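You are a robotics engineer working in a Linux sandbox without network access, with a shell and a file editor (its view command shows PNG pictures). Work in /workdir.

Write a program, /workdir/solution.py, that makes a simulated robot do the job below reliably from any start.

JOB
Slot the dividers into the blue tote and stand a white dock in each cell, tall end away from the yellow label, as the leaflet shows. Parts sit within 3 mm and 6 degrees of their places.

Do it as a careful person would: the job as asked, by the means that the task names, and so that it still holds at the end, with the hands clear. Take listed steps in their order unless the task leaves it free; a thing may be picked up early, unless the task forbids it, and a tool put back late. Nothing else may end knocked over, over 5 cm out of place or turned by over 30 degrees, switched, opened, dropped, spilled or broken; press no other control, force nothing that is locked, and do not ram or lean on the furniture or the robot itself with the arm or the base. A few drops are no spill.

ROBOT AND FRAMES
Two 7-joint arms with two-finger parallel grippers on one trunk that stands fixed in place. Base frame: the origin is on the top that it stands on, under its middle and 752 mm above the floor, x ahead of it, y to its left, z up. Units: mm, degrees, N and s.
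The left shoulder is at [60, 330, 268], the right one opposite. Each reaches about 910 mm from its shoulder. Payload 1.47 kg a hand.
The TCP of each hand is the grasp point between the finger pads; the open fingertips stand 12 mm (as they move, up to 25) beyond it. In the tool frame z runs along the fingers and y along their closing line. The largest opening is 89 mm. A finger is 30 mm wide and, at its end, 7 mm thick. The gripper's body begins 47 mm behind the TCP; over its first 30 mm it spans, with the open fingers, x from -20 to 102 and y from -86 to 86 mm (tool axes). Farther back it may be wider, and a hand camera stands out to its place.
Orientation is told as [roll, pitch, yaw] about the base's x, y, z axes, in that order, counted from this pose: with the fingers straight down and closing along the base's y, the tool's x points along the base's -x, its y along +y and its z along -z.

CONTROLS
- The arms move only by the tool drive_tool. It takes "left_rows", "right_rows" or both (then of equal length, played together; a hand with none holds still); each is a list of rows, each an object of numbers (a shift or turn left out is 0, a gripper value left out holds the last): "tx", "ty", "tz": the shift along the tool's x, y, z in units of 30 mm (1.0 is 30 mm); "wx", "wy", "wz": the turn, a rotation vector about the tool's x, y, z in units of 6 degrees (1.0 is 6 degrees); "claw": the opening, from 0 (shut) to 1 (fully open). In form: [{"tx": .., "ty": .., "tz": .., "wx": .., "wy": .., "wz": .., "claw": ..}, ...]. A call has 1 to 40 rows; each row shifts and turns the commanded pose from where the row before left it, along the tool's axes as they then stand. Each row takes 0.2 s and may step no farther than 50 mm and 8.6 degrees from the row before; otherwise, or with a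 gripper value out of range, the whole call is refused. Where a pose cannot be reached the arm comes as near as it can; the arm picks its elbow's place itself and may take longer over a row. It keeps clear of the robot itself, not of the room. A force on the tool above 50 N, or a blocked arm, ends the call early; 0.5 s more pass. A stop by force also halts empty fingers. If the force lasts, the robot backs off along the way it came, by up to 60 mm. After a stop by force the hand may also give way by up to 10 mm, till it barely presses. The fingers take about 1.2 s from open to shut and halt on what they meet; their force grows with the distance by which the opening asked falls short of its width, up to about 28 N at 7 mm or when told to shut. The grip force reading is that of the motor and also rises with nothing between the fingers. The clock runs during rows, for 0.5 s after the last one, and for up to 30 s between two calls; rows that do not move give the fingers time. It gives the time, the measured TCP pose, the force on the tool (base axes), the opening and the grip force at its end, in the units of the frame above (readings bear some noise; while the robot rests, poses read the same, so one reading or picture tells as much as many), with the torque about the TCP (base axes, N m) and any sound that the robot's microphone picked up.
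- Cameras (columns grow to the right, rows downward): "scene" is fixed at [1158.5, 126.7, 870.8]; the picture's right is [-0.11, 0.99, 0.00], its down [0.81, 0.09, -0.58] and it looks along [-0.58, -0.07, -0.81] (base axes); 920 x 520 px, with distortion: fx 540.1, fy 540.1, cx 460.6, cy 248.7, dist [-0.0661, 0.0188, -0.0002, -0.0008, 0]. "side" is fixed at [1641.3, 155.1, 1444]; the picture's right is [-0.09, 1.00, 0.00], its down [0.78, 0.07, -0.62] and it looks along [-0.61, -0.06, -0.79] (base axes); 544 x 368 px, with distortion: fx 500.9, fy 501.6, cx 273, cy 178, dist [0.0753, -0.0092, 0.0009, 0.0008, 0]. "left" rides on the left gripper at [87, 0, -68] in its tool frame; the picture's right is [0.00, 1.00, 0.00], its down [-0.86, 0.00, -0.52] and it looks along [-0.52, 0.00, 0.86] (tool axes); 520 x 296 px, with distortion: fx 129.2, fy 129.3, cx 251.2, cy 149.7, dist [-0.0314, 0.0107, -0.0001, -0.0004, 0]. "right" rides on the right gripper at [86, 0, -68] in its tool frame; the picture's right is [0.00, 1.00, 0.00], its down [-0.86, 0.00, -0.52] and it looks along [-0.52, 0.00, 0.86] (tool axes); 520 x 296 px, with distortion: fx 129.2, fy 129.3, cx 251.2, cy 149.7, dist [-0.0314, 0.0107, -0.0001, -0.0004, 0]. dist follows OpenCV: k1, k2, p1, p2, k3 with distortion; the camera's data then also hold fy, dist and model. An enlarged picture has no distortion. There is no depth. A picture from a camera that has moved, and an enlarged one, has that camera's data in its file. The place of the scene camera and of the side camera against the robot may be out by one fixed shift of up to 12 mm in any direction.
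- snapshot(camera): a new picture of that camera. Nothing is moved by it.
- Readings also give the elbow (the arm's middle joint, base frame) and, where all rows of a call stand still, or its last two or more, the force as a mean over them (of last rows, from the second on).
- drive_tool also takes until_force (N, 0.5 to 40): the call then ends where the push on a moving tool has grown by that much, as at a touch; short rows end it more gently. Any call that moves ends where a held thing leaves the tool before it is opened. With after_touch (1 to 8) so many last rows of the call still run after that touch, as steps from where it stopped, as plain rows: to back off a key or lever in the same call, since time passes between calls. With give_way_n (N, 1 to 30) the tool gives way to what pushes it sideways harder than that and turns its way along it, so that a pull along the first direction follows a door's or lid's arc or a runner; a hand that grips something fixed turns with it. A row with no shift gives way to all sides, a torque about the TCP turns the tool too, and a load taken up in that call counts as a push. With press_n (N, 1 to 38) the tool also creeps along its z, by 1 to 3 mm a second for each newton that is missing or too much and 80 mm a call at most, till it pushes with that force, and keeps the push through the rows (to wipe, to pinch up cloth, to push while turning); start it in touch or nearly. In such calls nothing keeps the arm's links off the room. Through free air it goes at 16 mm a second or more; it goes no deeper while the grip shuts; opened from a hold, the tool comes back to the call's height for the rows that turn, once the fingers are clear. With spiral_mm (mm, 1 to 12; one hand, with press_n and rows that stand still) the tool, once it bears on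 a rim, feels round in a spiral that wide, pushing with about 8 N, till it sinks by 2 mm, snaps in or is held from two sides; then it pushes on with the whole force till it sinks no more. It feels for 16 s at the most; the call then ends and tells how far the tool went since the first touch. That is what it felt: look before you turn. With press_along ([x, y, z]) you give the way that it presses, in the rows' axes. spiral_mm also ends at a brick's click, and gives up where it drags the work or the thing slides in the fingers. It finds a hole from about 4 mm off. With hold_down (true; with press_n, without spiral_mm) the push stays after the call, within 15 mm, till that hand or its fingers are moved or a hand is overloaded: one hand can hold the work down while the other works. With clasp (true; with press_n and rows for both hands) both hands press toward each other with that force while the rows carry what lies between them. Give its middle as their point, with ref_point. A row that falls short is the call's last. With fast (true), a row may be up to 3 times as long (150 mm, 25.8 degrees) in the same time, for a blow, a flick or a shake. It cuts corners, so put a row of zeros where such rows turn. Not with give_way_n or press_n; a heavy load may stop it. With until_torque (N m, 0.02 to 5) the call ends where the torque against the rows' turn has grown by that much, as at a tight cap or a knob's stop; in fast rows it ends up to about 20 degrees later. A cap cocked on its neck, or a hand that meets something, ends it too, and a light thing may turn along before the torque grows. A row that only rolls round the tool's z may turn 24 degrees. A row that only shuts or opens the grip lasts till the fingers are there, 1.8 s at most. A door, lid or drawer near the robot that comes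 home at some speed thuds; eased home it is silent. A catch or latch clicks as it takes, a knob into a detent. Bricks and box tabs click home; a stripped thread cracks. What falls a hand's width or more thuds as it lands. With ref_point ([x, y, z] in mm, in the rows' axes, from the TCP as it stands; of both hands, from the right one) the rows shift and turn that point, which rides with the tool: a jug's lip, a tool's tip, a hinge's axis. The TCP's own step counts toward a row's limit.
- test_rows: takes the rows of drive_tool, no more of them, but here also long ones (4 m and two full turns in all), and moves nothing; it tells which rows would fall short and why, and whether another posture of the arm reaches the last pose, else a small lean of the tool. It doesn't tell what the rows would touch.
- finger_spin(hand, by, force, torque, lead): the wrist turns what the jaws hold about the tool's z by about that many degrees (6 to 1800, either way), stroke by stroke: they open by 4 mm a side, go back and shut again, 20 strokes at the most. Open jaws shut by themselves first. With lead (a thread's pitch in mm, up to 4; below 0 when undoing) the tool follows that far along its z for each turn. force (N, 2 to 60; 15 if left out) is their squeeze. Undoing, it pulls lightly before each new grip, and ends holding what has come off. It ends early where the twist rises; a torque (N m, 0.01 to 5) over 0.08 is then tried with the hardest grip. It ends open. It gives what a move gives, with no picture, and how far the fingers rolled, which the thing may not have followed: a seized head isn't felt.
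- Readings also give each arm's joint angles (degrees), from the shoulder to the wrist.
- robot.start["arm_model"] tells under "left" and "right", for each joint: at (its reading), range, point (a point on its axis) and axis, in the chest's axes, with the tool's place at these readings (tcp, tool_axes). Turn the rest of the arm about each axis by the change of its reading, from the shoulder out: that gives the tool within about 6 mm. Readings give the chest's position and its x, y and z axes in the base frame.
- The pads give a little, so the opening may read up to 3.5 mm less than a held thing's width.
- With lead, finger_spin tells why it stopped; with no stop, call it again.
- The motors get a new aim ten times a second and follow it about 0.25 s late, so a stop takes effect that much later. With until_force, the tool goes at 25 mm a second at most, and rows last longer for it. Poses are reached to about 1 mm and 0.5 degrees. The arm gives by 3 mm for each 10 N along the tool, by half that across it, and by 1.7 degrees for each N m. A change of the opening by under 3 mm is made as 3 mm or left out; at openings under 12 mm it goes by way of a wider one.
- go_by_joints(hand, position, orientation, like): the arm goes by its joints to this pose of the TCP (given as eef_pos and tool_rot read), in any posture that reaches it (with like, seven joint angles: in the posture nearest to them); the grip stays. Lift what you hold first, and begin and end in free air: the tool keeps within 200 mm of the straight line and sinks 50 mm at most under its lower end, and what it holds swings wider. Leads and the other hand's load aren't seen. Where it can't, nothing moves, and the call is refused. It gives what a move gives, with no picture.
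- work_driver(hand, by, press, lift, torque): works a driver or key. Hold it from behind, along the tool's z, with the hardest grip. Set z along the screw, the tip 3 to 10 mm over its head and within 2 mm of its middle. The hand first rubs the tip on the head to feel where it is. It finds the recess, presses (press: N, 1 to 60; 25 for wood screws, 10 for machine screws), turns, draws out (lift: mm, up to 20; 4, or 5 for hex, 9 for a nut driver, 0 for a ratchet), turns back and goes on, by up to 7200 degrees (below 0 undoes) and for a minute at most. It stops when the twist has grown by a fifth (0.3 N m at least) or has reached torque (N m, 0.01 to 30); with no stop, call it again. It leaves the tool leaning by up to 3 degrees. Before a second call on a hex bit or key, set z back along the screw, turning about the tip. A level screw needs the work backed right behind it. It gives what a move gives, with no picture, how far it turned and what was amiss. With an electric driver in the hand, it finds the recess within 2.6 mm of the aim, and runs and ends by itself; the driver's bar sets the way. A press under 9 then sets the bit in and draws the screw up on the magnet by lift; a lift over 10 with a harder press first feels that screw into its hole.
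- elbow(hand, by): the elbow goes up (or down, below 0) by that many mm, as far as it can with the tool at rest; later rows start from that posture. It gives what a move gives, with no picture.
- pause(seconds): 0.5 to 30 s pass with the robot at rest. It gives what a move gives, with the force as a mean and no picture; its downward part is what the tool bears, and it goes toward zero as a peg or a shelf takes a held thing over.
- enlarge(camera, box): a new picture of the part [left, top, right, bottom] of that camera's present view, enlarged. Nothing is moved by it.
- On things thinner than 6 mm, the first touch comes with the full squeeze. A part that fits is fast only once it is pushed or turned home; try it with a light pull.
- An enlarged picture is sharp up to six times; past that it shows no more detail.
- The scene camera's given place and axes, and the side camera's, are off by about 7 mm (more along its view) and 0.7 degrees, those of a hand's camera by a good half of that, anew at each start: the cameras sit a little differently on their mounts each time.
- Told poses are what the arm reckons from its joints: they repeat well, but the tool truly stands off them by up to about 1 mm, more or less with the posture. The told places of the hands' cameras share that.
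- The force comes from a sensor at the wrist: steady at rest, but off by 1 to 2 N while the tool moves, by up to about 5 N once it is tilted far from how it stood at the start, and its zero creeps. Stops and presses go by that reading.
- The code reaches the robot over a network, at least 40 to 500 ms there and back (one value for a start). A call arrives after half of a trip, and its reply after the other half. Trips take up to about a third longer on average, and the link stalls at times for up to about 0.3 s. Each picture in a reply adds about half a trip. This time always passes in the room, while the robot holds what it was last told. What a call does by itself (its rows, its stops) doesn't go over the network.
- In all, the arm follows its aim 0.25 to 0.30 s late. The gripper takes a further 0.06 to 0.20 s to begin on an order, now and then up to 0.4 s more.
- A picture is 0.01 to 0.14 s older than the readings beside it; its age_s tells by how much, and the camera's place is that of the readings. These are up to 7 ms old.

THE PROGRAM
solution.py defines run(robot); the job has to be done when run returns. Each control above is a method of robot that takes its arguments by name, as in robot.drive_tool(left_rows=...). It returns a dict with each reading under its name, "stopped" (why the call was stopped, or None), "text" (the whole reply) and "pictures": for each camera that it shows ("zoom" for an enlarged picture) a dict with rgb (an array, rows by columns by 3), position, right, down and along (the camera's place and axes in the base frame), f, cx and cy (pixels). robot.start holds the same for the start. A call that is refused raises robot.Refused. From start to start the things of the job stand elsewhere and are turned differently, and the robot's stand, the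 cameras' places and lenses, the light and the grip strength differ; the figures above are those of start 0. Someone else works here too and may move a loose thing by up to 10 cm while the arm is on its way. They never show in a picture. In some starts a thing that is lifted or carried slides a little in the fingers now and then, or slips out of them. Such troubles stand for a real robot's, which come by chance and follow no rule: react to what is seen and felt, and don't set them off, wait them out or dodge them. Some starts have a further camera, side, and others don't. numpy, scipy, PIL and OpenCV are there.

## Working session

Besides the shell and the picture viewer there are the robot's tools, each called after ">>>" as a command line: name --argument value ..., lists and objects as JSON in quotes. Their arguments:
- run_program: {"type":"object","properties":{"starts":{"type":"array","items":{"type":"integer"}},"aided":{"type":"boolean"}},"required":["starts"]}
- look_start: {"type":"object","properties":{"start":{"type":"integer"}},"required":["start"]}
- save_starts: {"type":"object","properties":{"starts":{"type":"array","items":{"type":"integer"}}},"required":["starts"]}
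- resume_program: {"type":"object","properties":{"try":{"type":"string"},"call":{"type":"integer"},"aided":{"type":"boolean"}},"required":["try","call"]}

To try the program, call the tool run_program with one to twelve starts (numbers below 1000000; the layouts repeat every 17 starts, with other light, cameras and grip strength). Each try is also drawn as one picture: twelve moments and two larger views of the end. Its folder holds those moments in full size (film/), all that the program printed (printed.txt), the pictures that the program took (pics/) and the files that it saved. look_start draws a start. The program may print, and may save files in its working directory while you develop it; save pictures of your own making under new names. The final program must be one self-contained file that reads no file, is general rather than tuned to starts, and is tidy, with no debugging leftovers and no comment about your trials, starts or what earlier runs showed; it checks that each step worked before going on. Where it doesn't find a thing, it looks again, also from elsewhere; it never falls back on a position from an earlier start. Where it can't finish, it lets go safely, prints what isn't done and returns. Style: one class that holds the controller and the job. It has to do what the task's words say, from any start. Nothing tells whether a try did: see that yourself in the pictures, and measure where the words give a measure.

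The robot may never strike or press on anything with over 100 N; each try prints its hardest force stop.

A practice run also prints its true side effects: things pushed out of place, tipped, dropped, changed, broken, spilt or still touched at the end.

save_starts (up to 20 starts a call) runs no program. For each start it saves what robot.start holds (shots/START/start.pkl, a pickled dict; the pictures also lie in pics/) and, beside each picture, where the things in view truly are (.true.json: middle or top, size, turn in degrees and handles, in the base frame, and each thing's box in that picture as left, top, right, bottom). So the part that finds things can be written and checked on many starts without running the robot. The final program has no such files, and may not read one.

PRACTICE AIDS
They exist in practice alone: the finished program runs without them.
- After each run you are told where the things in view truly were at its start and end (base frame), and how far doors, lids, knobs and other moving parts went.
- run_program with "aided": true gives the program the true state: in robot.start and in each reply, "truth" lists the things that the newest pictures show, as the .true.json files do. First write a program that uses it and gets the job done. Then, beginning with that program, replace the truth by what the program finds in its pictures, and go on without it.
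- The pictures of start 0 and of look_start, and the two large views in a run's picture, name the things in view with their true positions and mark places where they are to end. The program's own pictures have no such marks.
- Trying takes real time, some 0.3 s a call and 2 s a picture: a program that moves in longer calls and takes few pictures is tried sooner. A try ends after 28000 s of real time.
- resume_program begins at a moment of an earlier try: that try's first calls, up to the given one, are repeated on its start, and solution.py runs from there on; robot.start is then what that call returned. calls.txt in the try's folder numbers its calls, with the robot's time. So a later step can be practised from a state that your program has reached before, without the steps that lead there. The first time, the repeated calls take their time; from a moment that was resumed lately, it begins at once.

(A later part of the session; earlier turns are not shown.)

View /workdir/v/a.png

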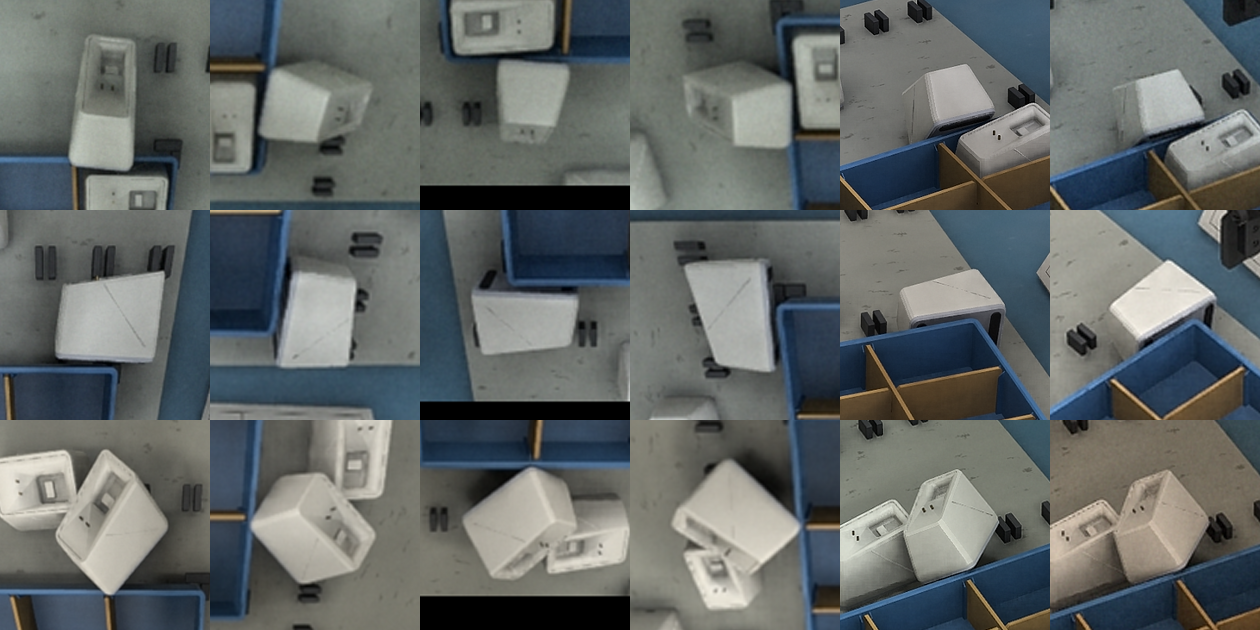

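```bash
cd /workdir && ls && wc -l src/*.py dev.py && cat build.sh && cat src/a_geom.py src/b_vision.py
```

```text
base0.py
build.sh
cal0.py
cal3.npy
cal8.pkl
core.py
dev.py
dv.py
e1.py
e2.py
e3.py
e4.py
ed.py
ev.py
kin0.py
layouts.pkl
lg.py
lib0.py
lm.py
m1.py
m2.py
m3.py
mont.py
pics
runs
shots
sim.py
simall.sh
solution.py
src
start0
t1.py
t10.py
t11.py
t12.py
t13.py
t14.py
t15.py
t16.py
t17.py
t18.py
t19.py
t2.py
t20.py
t21.py
t22.py
t23.py
t3.py
t4.py
t5.py
t6.py
t7.py
t8.py
t9.py
t9b.py
t9c.py
tt.py
v
vis0.py
x1.py
x2.py
  199 src/a_geom.py
  204 src/b_vision.py
   93 src/c_arm.py
   55 src/d_grasps.py
  344 src/e_job.py
  352 src/f_job.py
   86 dev.py
 1333 total
#!/bin/sh
# build.sh [extra files...] : core.py = all parts; solution.py = core + extras (dev.py for logging)
cd /workdir; cat src/*.py > core.py; cat core.py "$@" > solution.py; python3 -c "import solution"
"""Fills the blue tote with its dividers and docks, in the order of the leaflet.

Lengths are in mm and angles in degrees; a pose is a 4 x 4 matrix. The tote's frame has its origin on the
mat under the tote's middle, y pointing away from the yellow label and z up.
"""
from contextlib import suppress
from itertools import chain, combinations, groupby, product
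from types import SimpleNamespace

import cv2
import numpy as np
from scipy.ndimage import gaussian_filter1d, map_coordinates
from scipy.spatial.distance import cdist
from scipy.spatial.transform import Rotation

X, Y, Z = np.eye(3)


# ---------------------------------------------------------------- poses

def unit(vectors):
    return vectors / (np.linalg.norm(vectors, axis=-1, keepdims=True) + 1e-12)


def shift(offset):
    pose = np.eye(4)
    pose[:3, 3] = offset
    return pose


def turn(axis, degrees):
    pose = np.eye(4)
    pose[:3, :3] = cv2.Rodrigues(axis * np.radians(degrees))[0]
    return pose


def motion(steps):
    """The pose, or poses, for steps of [x, y, z, rotation vector]."""
    steps = np.asarray(steps, float)
    poses = np.tile(np.eye(4), steps.shape[:-1] + (1, 1))
    poses[..., :3, :3] = Rotation.from_rotvec(steps[..., 3:], degrees=True).as_matrix()
    poses[..., :3, 3] = steps[..., :3]
    return poses


def inverse(pose):
    return np.linalg.inv(pose)


def step_between(pose, other):
    """The step, in the axes of pose, that leads to other."""
    relative = inverse(pose) @ other
    return np.r_[relative[:3, 3], Rotation.from_matrix(relative[:3, :3]).as_rotvec(degrees=True)]


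def apart(pose, other):
    """The distance and the angle between two poses."""
    step = step_between(pose, other)
    return np.linalg.norm(step[:3]), np.linalg.norm(step[3:])


def placed(poses, points):
    return points @ np.swapaxes(poses[..., :3, :3], -1, -2) + poses[..., None, :3, 3]


def upward(direction):
    """The least turn that makes a direction point up."""
    axis = np.cross(direction, Z)
    return turn(unit(axis) if axis.any() else X, np.degrees(np.arccos(np.clip(direction[2], -1, 1))))


# ---------------------------------------------------------------- shapes

def box(x, y, z):
    return np.array(list(product(x, y, z)), float)


def face_planes(corners):
    """The planes [normal, offset] of a solid whose eight corners are ordered as box orders them."""
    planes = []
    for axis, side in product(range(3), range(2)):
        face = corners.reshape(2, 2, 2, 3).take(side, axis).reshape(4, 3)
        normal = unit(np.cross(face[3] - face[0], face[2] - face[1]))
        normal *= np.sign(normal @ (face.mean(0) - corners.mean(0)))
        planes.append(np.r_[normal, -normal @ face.mean(0)])
    return np.array(planes)


def edge(start, end, spacing, normal, outward, other_normal=0 * Z, other_outward=0 * Z):
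    """Samples of an edge: point, direction and, for both its faces, the normal and the way off that face."""
    start, end = np.array(start, float), np.array(end, float)
    points = np.linspace(start, end, max(2, round(np.linalg.norm(end - start) / spacing) + 1))
    return [[point, unit(end - start), normal, outward, other_normal, other_outward] for point in points]


def solid_edges(corners, spacing, trim):
    """Samples of the twelve edges of a solid, kept trim away from its rounded corners."""
    normals, samples = face_planes(corners)[:, :3], []
    for (first, second), i, j in product(combinations(range(3), 2), range(2), range(2)):
        start, end = corners.reshape(2, 2, 2, 3).take(j, second).take(i, first)
        inset = unit(end - start) * min(trim, 0.4 * np.linalg.norm(end - start))
        a, b = normals[2 * first + i], normals[2 * second + j]
        samples += edge(start + inset, end - inset, spacing, a, unit(b - a * (a @ b)), b, unit(a - b * (a @ b)))
    return samples


def shape(name, colour, corners, edges):
    return SimpleNamespace(name=name, colour=colour, corners=corners, planes=face_planes(corners),
                           edges=np.array(edges))


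def dock_shape():
    """A tapered block about its middle, with a pocket in its sloping top at the tall end, +y."""
    corners = np.array([[side * x, y, z] for side in (-1, 1) for x, y, z in
                        ((22, -33, -23), (16, -28.3, 14.6), (22, 33, -23), (16, 30.2, 23))])
    edges = [sample for sample in solid_edges(corners, 4, 5) if abs(sample[1][2]) < 0.5]
    for x, y, z in corners[1::2]:
        side, end = np.sign(x) * X, np.sign(y) * Y
        edges += edge(20.3 * side + 31.5 * end - 18 * Z, [x, y, z - 3] - side - end, 8,
                      side + 0.15 * Z, end, end + 0.1 * Z, side)
    edges += edge((-6.2, 6, 18.5), (-6.2, 20, 21), 2.5, Z, X) + edge((9.4, 6, 18.5), (9.4, 20, 21), 2.5, Z, -X)
    edges += edge((-3.5, 3, 18), (7, 3, 18), 2.5, Z, Y) + edge((-3.5, 23.2, 21.6), (7, 23.2, 21.6), 2.5, Z, -Y)
    return shape("dock", "white", corners, edges)


def divider_shape(name, length, notches, notch_side):
    """A strip about its middle, x along it and z toward the edge that ends on top."""
    corners = box((-length / 2, length / 2), (-1.2, 1.2), (-17, 17))
    edges = solid_edges(corners, 5, 3)
    for x, side, face in product(notches, (-1, 1), (-1, 1)):
        foot = (x + 1.8 * side) * X + 1.2 * face * Y
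        edges += edge(foot + 2 * notch_side * Z, foot + 14 * notch_side * Z, 3, face * Y, -side * X)
    return shape(name, "tan", corners, edges)


def tote_shape():
    """The tote, known by its rim and its foot."""
    edges = []
    for out, along, half in ((X, Y, 105.1), (-X, Y, 105.1), (Y, X, 112.3), (-Y, X, 112.3)):
        edges += edge(half * out + RIM * Z - 94 * along, half * out + RIM * Z + 94 * along, 6, Z, out)
        edges += edge(half * out - 80 * along, half * out + 80 * along, 6, out - 0.15 * Z, out - Z)
    return shape("tote", "blue", box((-105.1, 105.1), (-112.3, 112.3), (0, RIM)), edges)


def station_shape():
    """The tote together with the outline of its mat, which is less blue than the table."""
    edges = np.array([sample for sample in solid_edges(MAT, 8, 10) if abs(sample[1][2]) < 0.5])
    edges[:, [3, 5]] *= -1
    return shape("station", "blue", MAT, np.vstack([TOTE.edges, edges]))


def leaflet_shape():
    """The leaning board about the middle of its foot."""
    corners = placed(LEAFLET_LEAN, box((-209, 209), (0, 3), (3.5, 306.5)))
    return shape("leaflet", "white", corners, solid_edges(corners, 12, 5))


def fingers_shape():
    """The wide open fingers in the tool's frame, by the edges that the hand's camera sees."""
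    edges = []
    for side in (-1, 1):
        edges += edge((-10, 44.45 * side, 11), (10, 44.45 * side, 11), 2, -side * Y, Z)
        edges += edge((-14.4, 44.45 * side, 5), (-14.4, 44.45 * side, -24), 2, -side * Y, -X)
        edges += edge((14, 47.5 * side, 12.1), (14, 50 * side, 12.1), 0.5, X, Z)
        edges += edge((15, 52.2 * side, 7), (15, 52.2 * side, -1), 1, X, side * Y)
    return shape("fingers", "black", box((-15, 15), (-52, 52), (-30, 12)), edges)


RIM, FLOOR, TABLE = 39.4, 4.0, -9.0
COLUMN, ROW = 51.4, 73.4
MAT = box((-359, 359), (-141.5, 157.2), (TABLE, 0))
LEAFLET_LEAN = turn(X, -29.7)
DOCK, TOTE, LEAFLET, FINGERS = dock_shape(), tote_shape(), leaflet_shape(), fingers_shape()
STATION = station_shape()
LONG = divider_shape("long divider", 216.6, (-ROW / 2, ROW / 2), 1)
CROSS = divider_shape("cross divider", 202.0, (-COLUMN, 0, COLUMN), -1)
LEAFLET_STAND = box((-150, 150), (90, 200), (0, 150))
SHELF = box((-2000, -585), (-2000, -285), (-800, 2000))
LEVELS = [box((-2000, 2000), (-2000, 2000), (-60, TABLE)), MAT, box((-105, 105), (-112, 112), (TABLE, FLOOR))]
GROUND = LEVELS + [box((x + end - 9, x + end + 9), (y - 7, y + 7), (0, 11)) for end in (-78, 78)
                   for x, y in ((-240, 64), (-240, 102), (-240, 140), (240, 64), (240, 102))]
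GROUND += [box((101.6 * side, 105.1 * side), (-112.3, 112.3), (0, RIM)) for side in (-1, 1)]
GROUND += [box((-105.1, 105.1), (108.9 * side, 112.3 * side), (0, RIM)) for side in (-1, 1)]
PLACES = [(LONG, shift([column * COLUMN, 0, FLOOR + 17]) @ turn(Z, 90)) for column in (1, 0, -1)]
PLACES += [(CROSS, shift([0, row * ROW, FLOOR + 17])) for row in (0.5, -0.5)]
PLACES += [(DOCK, shift([column * COLUMN, row * ROW, FLOOR + 23.5]))
           for row, column in product((1, 0, -1), (-1.5, -0.5, 0.5, 1.5))]
DOCK_SPOTS = np.array([shift([x, y, 23]) @ turn(Z, yaw) for x, y, yaw in
                       product((-320, -245, -170, 170, 245, 320), (-95, -50, -5), range(0, 360, 90))])
DIVIDER_SPOTS = np.array([shift([0, y, RIM + 1.2]) @ turn(Z, yaw) @ turn(X, roll)
                          for y, yaw, roll in product((-60, 0), (0, 180), (90, -90))])


def clearances(balls, solids):
    """The gap between each ball [x, y, z, radius] and each solid, given by its six planes."""
    heights = np.einsum("bi,spi->bsp", balls[:, :3], solids[..., :3]) + solids[..., 3]
    return np.linalg.norm(np.maximum(heights, 0), axis=2) + np.minimum(heights.max(2), 0) - balls[:, 3:]


# ---------------------------------------------------------------- pictures

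def make_view(picture, camera, mount, balls):
    """A picture with its lens, its told and its corrected pose, and the robot's balls at that moment."""
    told = shift(picture["position"])
    told[:3, :3] = Rotation.from_matrix(np.c_[picture["right"], picture["down"], picture["along"]]).as_matrix()
    return SimpleNamespace(
        camera=camera, rgb=np.asarray(picture["rgb"], np.float32), told=told, pose=told @ motion(mount),
        focal=np.array([picture["f"], picture.get("fy", picture["f"])]), dist=picture.get("dist"),
        centre=np.array([picture["cx"], picture["cy"]]) - 0.5, balls=balls, cache={})


def project(view, points):
    local = (points - view.pose[:3, 3]) @ view.pose[:3, :3]
    flat = np.clip(local[..., :2] / np.maximum(local[..., 2:], 1e-3), -5, 5)
    if view.dist is not None:
        k1, k2, p1, p2, k3 = view.dist
        square = (flat ** 2).sum(-1, keepdims=True)
        gain = 1 + square * (k1 + square * (k2 + square * k3)) + 2 * (flat @ [p2, p1])[..., None]
        flat = flat * gain + square * [p2, p1]
    return flat * view.focal + view.centre


def sample(image, pixels):
    """The image's values at an array of pixels with two leading axes; zero outside it."""
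    return cv2.remap(image, pixels.astype(np.float32), None, cv2.INTER_LINEAR)


def channel(view, colour):
    """An image in which things of that colour are bright."""
    if colour not in view.cache:
        red, green, blue = np.moveaxis(view.rgb, 2, 0)
        view.cache[colour] = {
            "white": lambda: view.rgb.mean(2) - 0.6 * np.abs(cv2.GaussianBlur(red - blue, (0, 0), 0.7)),
            "blue": lambda: 0.5 * (blue - red),
            "tan": lambda: 1.5 * np.maximum(red - blue, -10),
            "yellow": lambda: 200 * (green - blue - 2 * np.abs(red - green)) / (green + blue + 20),
            "black": lambda: -blue}[colour]()
    return view.cache[colour]


def redness(colours):
    return (colours[..., 0] - colours[..., 1]) / (colours.sum(-1) + 20)


def falls(image, blur):
    """For each pixel the way in which the image falls; its length nears 1 on a clear edge."""
    smooth = cv2.GaussianBlur(image, (0, 0), blur)
    slope = -np.dstack(np.gradient(smooth)[::-1]) * np.hypot(blur, 1)
    return slope / (np.linalg.norm(slope, axis=2, keepdims=True) + 4)


def in_sight(view, points, solids):
    """Which points lie in the picture, with neither the robot nor one of the solids in front of them."""
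    eye, pixels = view.pose[:3, 3], project(view, points)
    seen = ((pixels > 3) & (pixels < np.array(view.rgb.shape[1::-1]) - 4)).all(1)
    depths, rays = np.linalg.norm(points - eye, axis=1), unit(points - eye)
    balls = view.balls[np.linalg.norm(view.balls[:, :3] - eye, axis=1) > view.balls[:, 3] + 12]
    along = rays @ (balls[:, :3] - eye).T
    across = ((balls[:, :3] - eye) ** 2).sum(1) - along ** 2
    seen &= ~((across < balls[:, 3] ** 2) & (along > 0) & (along < depths[:, None])).any(1)
    if len(solids):
        rates = np.einsum("ri,spi->rsp", rays, solids[..., :3]) + 1e-9
        crossings = -(solids[..., :3] @ eye + solids[..., 3]) / rates
        enter, leave = np.where(rates < 0, crossings, 0).max(2), np.where(rates > 0, crossings, 1e9).min(2)
        seen &= ~((enter < leave) & (enter < depths[:, None] - 4)).any(1)
    return seen


def facing(kind, pose, eye):
    """The edge samples that show from the eye: points, directions and the ways toward their darker side."""
    points, tangents, normal, outward, other_normal, other_outward = np.moveaxis(kind.edges, 1, 0)
    to_eye = (eye - pose[:3, 3]) @ pose[:3, :3] - points
    first, second = (normal * to_eye).sum(1) > 0, (other_normal * to_eye).sum(1) > 0
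    lighter = (normal - other_normal) @ pose[2, :3]
    outward = np.where((first & (~second | (lighter > 0)))[:, None], outward, other_outward)
    shown = (first ^ second) | (first & second & (np.abs(lighter) > 0.5) & (kind.colour == "white"))
    return np.array([points, points + tangents, points + outward])[:, shown]


def crossing(pixels, ahead, beyond):
    """Unit steps across the edges that run from pixels to ahead, toward beyond."""
    across = unit(ahead - pixels) @ [[0, 1], [-1, 0]]
    return across * np.sign(((beyond - pixels) * across).sum(1))[:, None]


def outline(kind, pose, view, solids):
    """The shape's edge samples that are in sight, with the ways in which the picture falls across them."""
    samples = facing(kind, pose, view.pose[:3, 3])
    samples = samples[:, in_sight(view, placed(pose, samples[0]), solids)]
    pixels = project(view, placed(pose, samples))
    scale = view.focal[0] / np.linalg.norm(pose[:3, 3] - view.pose[:3, 3])
    return SimpleNamespace(view=view, points=samples[0], pixels=pixels[0], across=crossing(*pixels), scale=scale)


def outlines(kind, pose, views, solids):
    return [line for line in (outline(kind, pose, view, solids) for view in views) if len(line.points) > 3]


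def agreement(kind, poses, lines, blur):
    """How well the outlines lie on edges of the pictures (up to 1) for each pose, at a blur in mm."""
    total, count = np.zeros(len(poses)), 10
    for line in lines:
        key = kind.colour, 2 ** int(np.clip(np.round(np.log2(blur * line.scale)), 0, 3))
        if key not in line.view.cache:
            line.view.cache[key] = falls(channel(line.view, kind.colour), key[1]).astype(np.float32)
        found = sample(line.view.cache[key], project(line.view, placed(poses, line.points)))
        total += np.einsum("pei,ei->p", found, line.across)
        count += len(line.points)
    return total / count


def score(kind, pose, views, solids):
    return agreement(kind, pose[None], outlines(kind, pose, views, solids), 0.7)[0]


def search(kind, pose, spread, views, solids, rounds=7, count=250):
    """Narrows a cloud of poses, spread so widely in the shape's own axes, down on the pictures' edges."""
    random = np.random.default_rng(0)
    mean, scatter = np.zeros(6), np.diag(np.square(spread) + 1e-6)
    for index in range(rounds):
        if index % 2 == 0:
            lines = outlines(kind, pose @ motion(mean), views, solids)
        steps = np.vstack([mean, random.multivariate_normal(mean, scatter, count)])
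        blur = max(0.7, 0.5 * np.median(spread[:3]) * 0.65 ** index)
        best = steps[np.argsort(-agreement(kind, pose @ motion(steps), lines, blur))[:count // 16]]
        mean, scatter = best[:count // 40].mean(0), 0.8 * np.cov(best.T) + 0.15 * scatter
    return pose @ motion(mean)


def locate(kind, pose, spread, views, solids):
    """Like search, for a spread so wide that the edges half fit in several places."""
    poses = pose @ motion(np.random.default_rng(0).uniform(-2.5, 2.5, (12000, 6)) * spread)
    fits = agreement(kind, poses, outlines(kind, pose, views, solids), spread[0] / 5)
    poses = [search(kind, guess, np.divide(spread, [4, 4, 2, 1, 1, 1]), views, solids, 9)
             for guess in poses[np.argsort(-fits)[:12]]]
    return max(poses, key=lambda pose: score(kind, pose, views, solids))


def edge_pixels(kind, line, reach):
    """The outline's samples that have a clear edge within reach pixels, moved on to that edge."""
    offsets = np.arange(-reach - 2, reach + 2.1, 0.25)
    sideways = np.arange(-2, 3)[:, None] * (line.across @ [[0, 1], [-1, 0]])[:, None, None]
    grid = line.pixels[:, None, None] + offsets[:, None, None] * line.across[:, None, None] + sideways
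    profiles = map_coordinates(channel(line.view, kind.colour), [grid[..., 1], grid[..., 0]], order=1, mode="nearest")
    slopes = -4 * gaussian_filter1d(profiles.mean(2), 2.5, axis=1, order=1)
    peaks = slopes[:, 8:-8].argmax(1) + 8
    before, top, after = (slopes[np.arange(len(peaks)), peaks + k] for k in (-1, 0, 1))
    clear = (top > 2.5) & (top > before) & (top > after)
    moves = offsets[peaks] + 0.125 * (before - after) / np.minimum(before - 2 * top + after, -1e-9)
    return SimpleNamespace(view=line.view, points=line.points[clear], across=line.across[clear], scale=line.scale,
                           pixels=(line.pixels + moves[:, None] * line.across)[clear])


def misses(line, poses):
    """How far each sample is off its edge for each pose, in units of the edge's uncertainty."""
    gaps = project(line.view, placed(poses, line.points)) - line.pixels
    return (gaps * line.across).sum(-1) / max(1.0, 0.6 * line.scale)


def polish(kind, pose, spread, views, solids, prior=None):
    """Fits a pose that is nearly right to the edges; it is held to prior within spread."""
    prior = pose if prior is None else prior
    step, stiffness = step_between(prior, pose), np.maximum(spread, 0.01) ** -2.0
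    for reach in (2.0, 1.0):
        lines = [edge_pixels(kind, line, max(1.5, reach * line.scale))
                 for line in outlines(kind, prior @ motion(step), views, solids)]
        for _ in range(4 if lines else 0):
            poses = prior @ motion(step + 0.01 * np.eye(7, 6, -1))
            errors = np.hstack([misses(line, poses) for line in lines])
            rates = (errors[1:] - errors[0]) / 0.01
            weighted = 0.2 * rates / (1 + errors[0] ** 2)
            step -= np.linalg.solve(weighted @ rates.T + np.diag(stiffness), weighted @ errors[0] + stiffness * step)
    return prior @ motion(step)


def match(kind, poses, view, half_size, count):
    """Slides poses that share one place over the table in one view, and gives those that fit best."""
    pitch, eye, middle = 2.0, view.pose[:3, 3], poses[0][:2, 3]
    band = 8 * eye[2] / half_size
    heights = placed(poses, kind.corners)[..., 2]
    level = max(heights.max() - band / 2, heights.mean())
    xs, ys = (np.arange(-half_size, half_size, pitch) + centre for centre in middle)
    grid = np.dstack([*np.meshgrid(xs, ys), np.full((len(ys), len(xs)), level)])
    blur = max(0.3, 0.7 * view.focal[0] / np.linalg.norm(poses[0][:3, 3] - eye))
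    flat = sample(cv2.GaussianBlur(channel(view, kind.colour), (0, 0), blur), project(view, grid))
    slopes = cv2.split(falls(flat, 1.0).astype(np.float32))
    best, best_index = np.zeros(flat.shape, np.float32), np.zeros(flat.shape, int)
    for index, pose in enumerate(poses):
        samples = placed(pose, facing(kind, pose, eye))
        rays = samples[:, np.abs(samples[0, :, 2] - level) < band] - eye
        cells = (eye[:2] + rays[..., :2] * (level - eye[2]) / rays[..., 2:] - middle) / pitch
        radius = int(np.abs(cells).max(initial=0)) + 1
        kernel = np.zeros((2 * radius + 1, 2 * radius + 1, 2), np.float32)
        columns, rows = np.round(cells[0].T).astype(int) + radius
        np.add.at(kernel, (rows, columns), crossing(*cells) / (len(rows) + 10))
        fit = sum(cv2.filter2D(slope, -1, part) for slope, part in zip(slopes, cv2.split(kernel)))
        best_index[fit > best] = index
        best = np.maximum(best, fit)
    peaks = np.argwhere((best == cv2.dilate(best, np.ones((11, 11)))) & (best > 0.2))
    peaks = sorted(map(tuple, peaks), key=lambda peak: -best[peak])[:count]
    return [shift([xs[j] - middle[0], ys[i] - middle[1], 0]) @ poses[best_index[i, j]] for i, j in peaks]
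```

```bash
cd /workdir && cat src/c_arm.py src/d_grasps.py
```

```text
# ---------------------------------------------------------------- the arms

FINGERS_DOWN = np.diag([-1.0, 1.0, -1.0, 1.0])
WIDEST = 88.9
SHOULDER_HOUSING = np.vstack([box((-40, 40), (55, 100), (-20, 35)), box((-40, 40), (-25, 15, 55, 100), (80, 120))])


def arm_model(start, hand):
    model, chest = start["arm_model"][hand], np.array(start["chest position"])
    tool = shift(chest + model["tcp"])
    tool[:3, :3] = Rotation.from_matrix(np.transpose(model["tool_axes"])).as_matrix()
    return SimpleNamespace(at=np.array(model["at"]), limits=np.array(model["range"]), points=chest + model["point"],
                           axes=unit(np.array(model["axis"])), tool=tool, sign=1 if hand == "right" else -1)


def skeleton(arm, joints):
    """The tool's pose, and a point on each joint's axis with that axis."""
    moves = [np.eye(4)]
    for point, axis, angle in zip(arm.points, arm.axes, joints - arm.at):
        swing = turn(axis, angle)
        swing[:3, 3] = point - swing[:3, :3] @ point
        moves.append(moves[-1] @ swing)
    moves = np.array(moves[1:])
    return (moves[-1] @ arm.tool, np.einsum("jab,jb->ja", moves[:, :3, :3], arm.points) + moves[:, :3, 3],
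            np.einsum("jab,jb->ja", moves[:, :3, :3], arm.axes))


def solve(arm, pose, joints, free=np.ones(7)):
    """The joint angles that reach a pose with the least motion of the free joints, or None."""
    for _ in range(40):
        tool, points, axes = skeleton(arm, joints)
        error = np.r_[(pose[:3, 3] - tool[:3, 3]) / 300, cv2.Rodrigues(pose[:3, :3] @ tool[:3, :3].T)[0].ravel()]
        if error @ error < 1e-7:
            inside = (joints > arm.limits[:, 0] + 2) & (joints < arm.limits[:, 1] - 2)
            return joints if inside.all() else None
        rates = np.vstack([np.cross(axes, tool[:3, 3] - points).T / 300, axes.T]) * free
        change = rates.T @ np.linalg.solve(rates @ rates.T + 1e-4 * np.eye(6), error)
        joints = joints + np.degrees(change) * min(1, 0.3 / np.abs(change).max())
    return None


def posture(arm, pose, swivel=0):
    """Joint angles for a pose with the elbow up and the upper arm rolled by swivel, or None."""
    reach = pose[:3, 3] - 247 * pose[:3, 2] - arm.points[0]
    bearing = np.degrees(np.arctan2(reach[1], reach[0]))
    roll = np.degrees(np.arctan2(reach @ pose[:3, 1], reach @ pose[:3, 0]))
    guess = np.array([arm.sign * (bearing - swivel / 2), 20, arm.sign * swivel, 100, 0, 60, -arm.sign * roll])
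    return solve(arm, pose, guess, np.array([1, 1, 0, 1, 1, 1, 1]))


def near_singular(postures):
    """Whether the wrist is nearly straight in one of some neighbouring postures, or a joint swings far between them."""
    return np.abs(postures)[:, 5].min() < 10 or np.ptp(postures, axis=0).max() > 40


def fingertip(opening):
    """How far the fingertips stand beyond the TCP."""
    return np.sqrt(55 ** 2 - (opening / 2 - 9) ** 2) - 30


def beads(start, end, radius, count):
    return np.c_[np.linspace(start, end, count), np.full(count, radius)]


def hand_balls(opening):
    """The gripper and its camera as balls [x, y, z, radius] in the tool's frame."""
    pad, tip = opening / 2, fingertip(opening)
    half = np.vstack([
        beads((-12, pad + 3.5, tip - 3), (12, pad + 3.5, tip - 3), 3.5, 5),
        beads((-12, pad + 3.5, tip - 10), (12, pad + 3.5, tip - 10), 3.5, 5),
        beads((-9, pad + 7, tip - 20), (9, pad + 7, tip - 20), 7, 3),
        beads((-9, pad + 8, tip - 32), (9, pad + 8, tip - 32), 8, 3),
        beads((0, pad + 15, tip - 48), (0, pad + 26, tip - 62), 15, 2),
        beads((0, pad + 26, tip - 62), (0, 35, -90), 16, 3),
        beads((87, 14, -80), (50, 14, -100), 22, 2)])
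    return np.vstack([half, half * [1, -1, 1, 1], beads((0, 0, -100), (0, 0, -245), 50, 4), [[-35, 0, -95, 32]]])


def moved_balls(pose, balls):
    return np.c_[placed(pose, balls[:, :3]), balls[:, 3]]


def arm_balls(arm, joints, tool_balls):
    """The upper arm, and the rest of the arm with what is given in the tool's frame, as two sets of balls."""
    tool, (shoulder, _, upper, elbow, wrist, _, _), axes = skeleton(arm, joints)
    _, inward, along, elbow_in, forearm, wrist_in, _ = arm.sign * axes
    housing = shoulder + SHOULDER_HOUSING @ [np.cross(inward, along), inward, along]
    return (np.vstack([np.c_[housing, np.full(len(housing), 33)], beads(shoulder + 150 * along, upper - 20 * along, 52, 5)]),
            np.vstack([beads(elbow, elbow - 75 * elbow_in, 60, 3), beads(wrist - 300 * forearm, wrist, 55, 8),
                       beads(wrist - 90 * forearm - 45 * wrist_in, wrist - 55 * wrist_in, 50, 3),
                       moved_balls(tool, tool_balls)]))


# ---------------------------------------------------------------- grasps

def grasp(cost, tips, along, closing, width, spare, draw=0):
    """A way to hold a thing, in its frame: where the fingertips are, how they point and how they close.

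    The jaws come down on it opened by spare more than its width, and draw back by draw as they shut.
    """
    tool = shift(tips - fingertip(width) * along)
    tool[:3, :3] = np.c_[np.cross(closing, along), closing, along]
    return SimpleNamespace(cost=cost, start=tool @ shift(draw * Z), held=tool, width=width, opening=width + spare,
                           draw=draw)


def seating_grasps(kind, pose):
    """The grasps with which a thing can be put into its place, leaving room for the fingers there."""
    grasps = []
    if kind is DOCK:
        for side, lean, spare, height in product((1, -1), (0, 15, -15, 30, -30), (24, 12), (10, 14)):
            tips = (2 * height - 18) * Y + max(height, 9 + 12 * abs(np.sin(np.radians(lean)))) * Z
            cost = abs(lean) / 4 - spare / 12 + 3 * (height - 10)
            grasps.append(grasp(cost, tips, -turn(X, lean)[:3, 2], side * X, 35, spare))
        return grasps
    offsets = (12, 62, -62) if kind is LONG else (COLUMN / 2, -COLUMN / 2, 1.5 * COLUMN, -1.5 * COLUMN)
    slope = np.degrees(np.arctan2(pose[2, 2], abs(pose[2, 1])))
    for side, (rank, offset) in product((1, -1), enumerate(offsets)):
        grasps += [grasp(10 * rank - spare / 10, Z - side * offset * X, -Z, side * Y, 2.4, spare) for spare in (20, 12)]
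        if -15 < slope < 40:
            scoop = grasp(10 * rank + 20, Z - side * offset * X, -Z, side * Y, 2.4, 60 - 0.9 * slope, 9)
            raised = turn(X, np.sign(pose[2, 1]) * (slope - 45))
            scoop.start = shift(-17 * Z) @ raised @ shift(17 * Z) @ scoop.start
            grasps.append(scoop)
    return grasps


def leaflet_grasps():
    """The grasps on the leaflet's top edge."""
    _, back, up = LEAFLET_LEAN[:3, :3].T
    return [grasp(abs(offset) / 10, offset * X + 283 * up + 1.5 * back, -up, side * back, 3, 50)
            for offset, side in product((0, 50, -50, 100, -100), (1, -1))]


def moving_grasps(kind, pose):
    """Further grasps, which serve only to bring a thing to where it can be taken properly."""
    if kind is not DOCK:
        return [grasp(abs(offset) / 15 - depth / 2 - spare / 8, offset * X + depth * face * Y, face * Y, side * Z, 34, spare)
                for face, side, offset, depth, spare in
                product((1, -1), (1, -1), (0, 25, -25, 50, -50, 75, -75), (9, 5, 2.2), (16, 7))]
    grasps = []
    for (closing, width), side, lean, depth in product(((X, 37), (Y, 61)), (1, -1), range(0, 360, 15), (4, -6, -12)):
        along = -turn(closing, lean)[:3, 2]
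        cost = 12 * (1 + along @ pose[2, :3]) - depth / 2 + width / 12
        grasps.append(grasp(cost, 4 * pose[2, :3] + depth * along, along, side * closing, width, 26))
    return grasps
```

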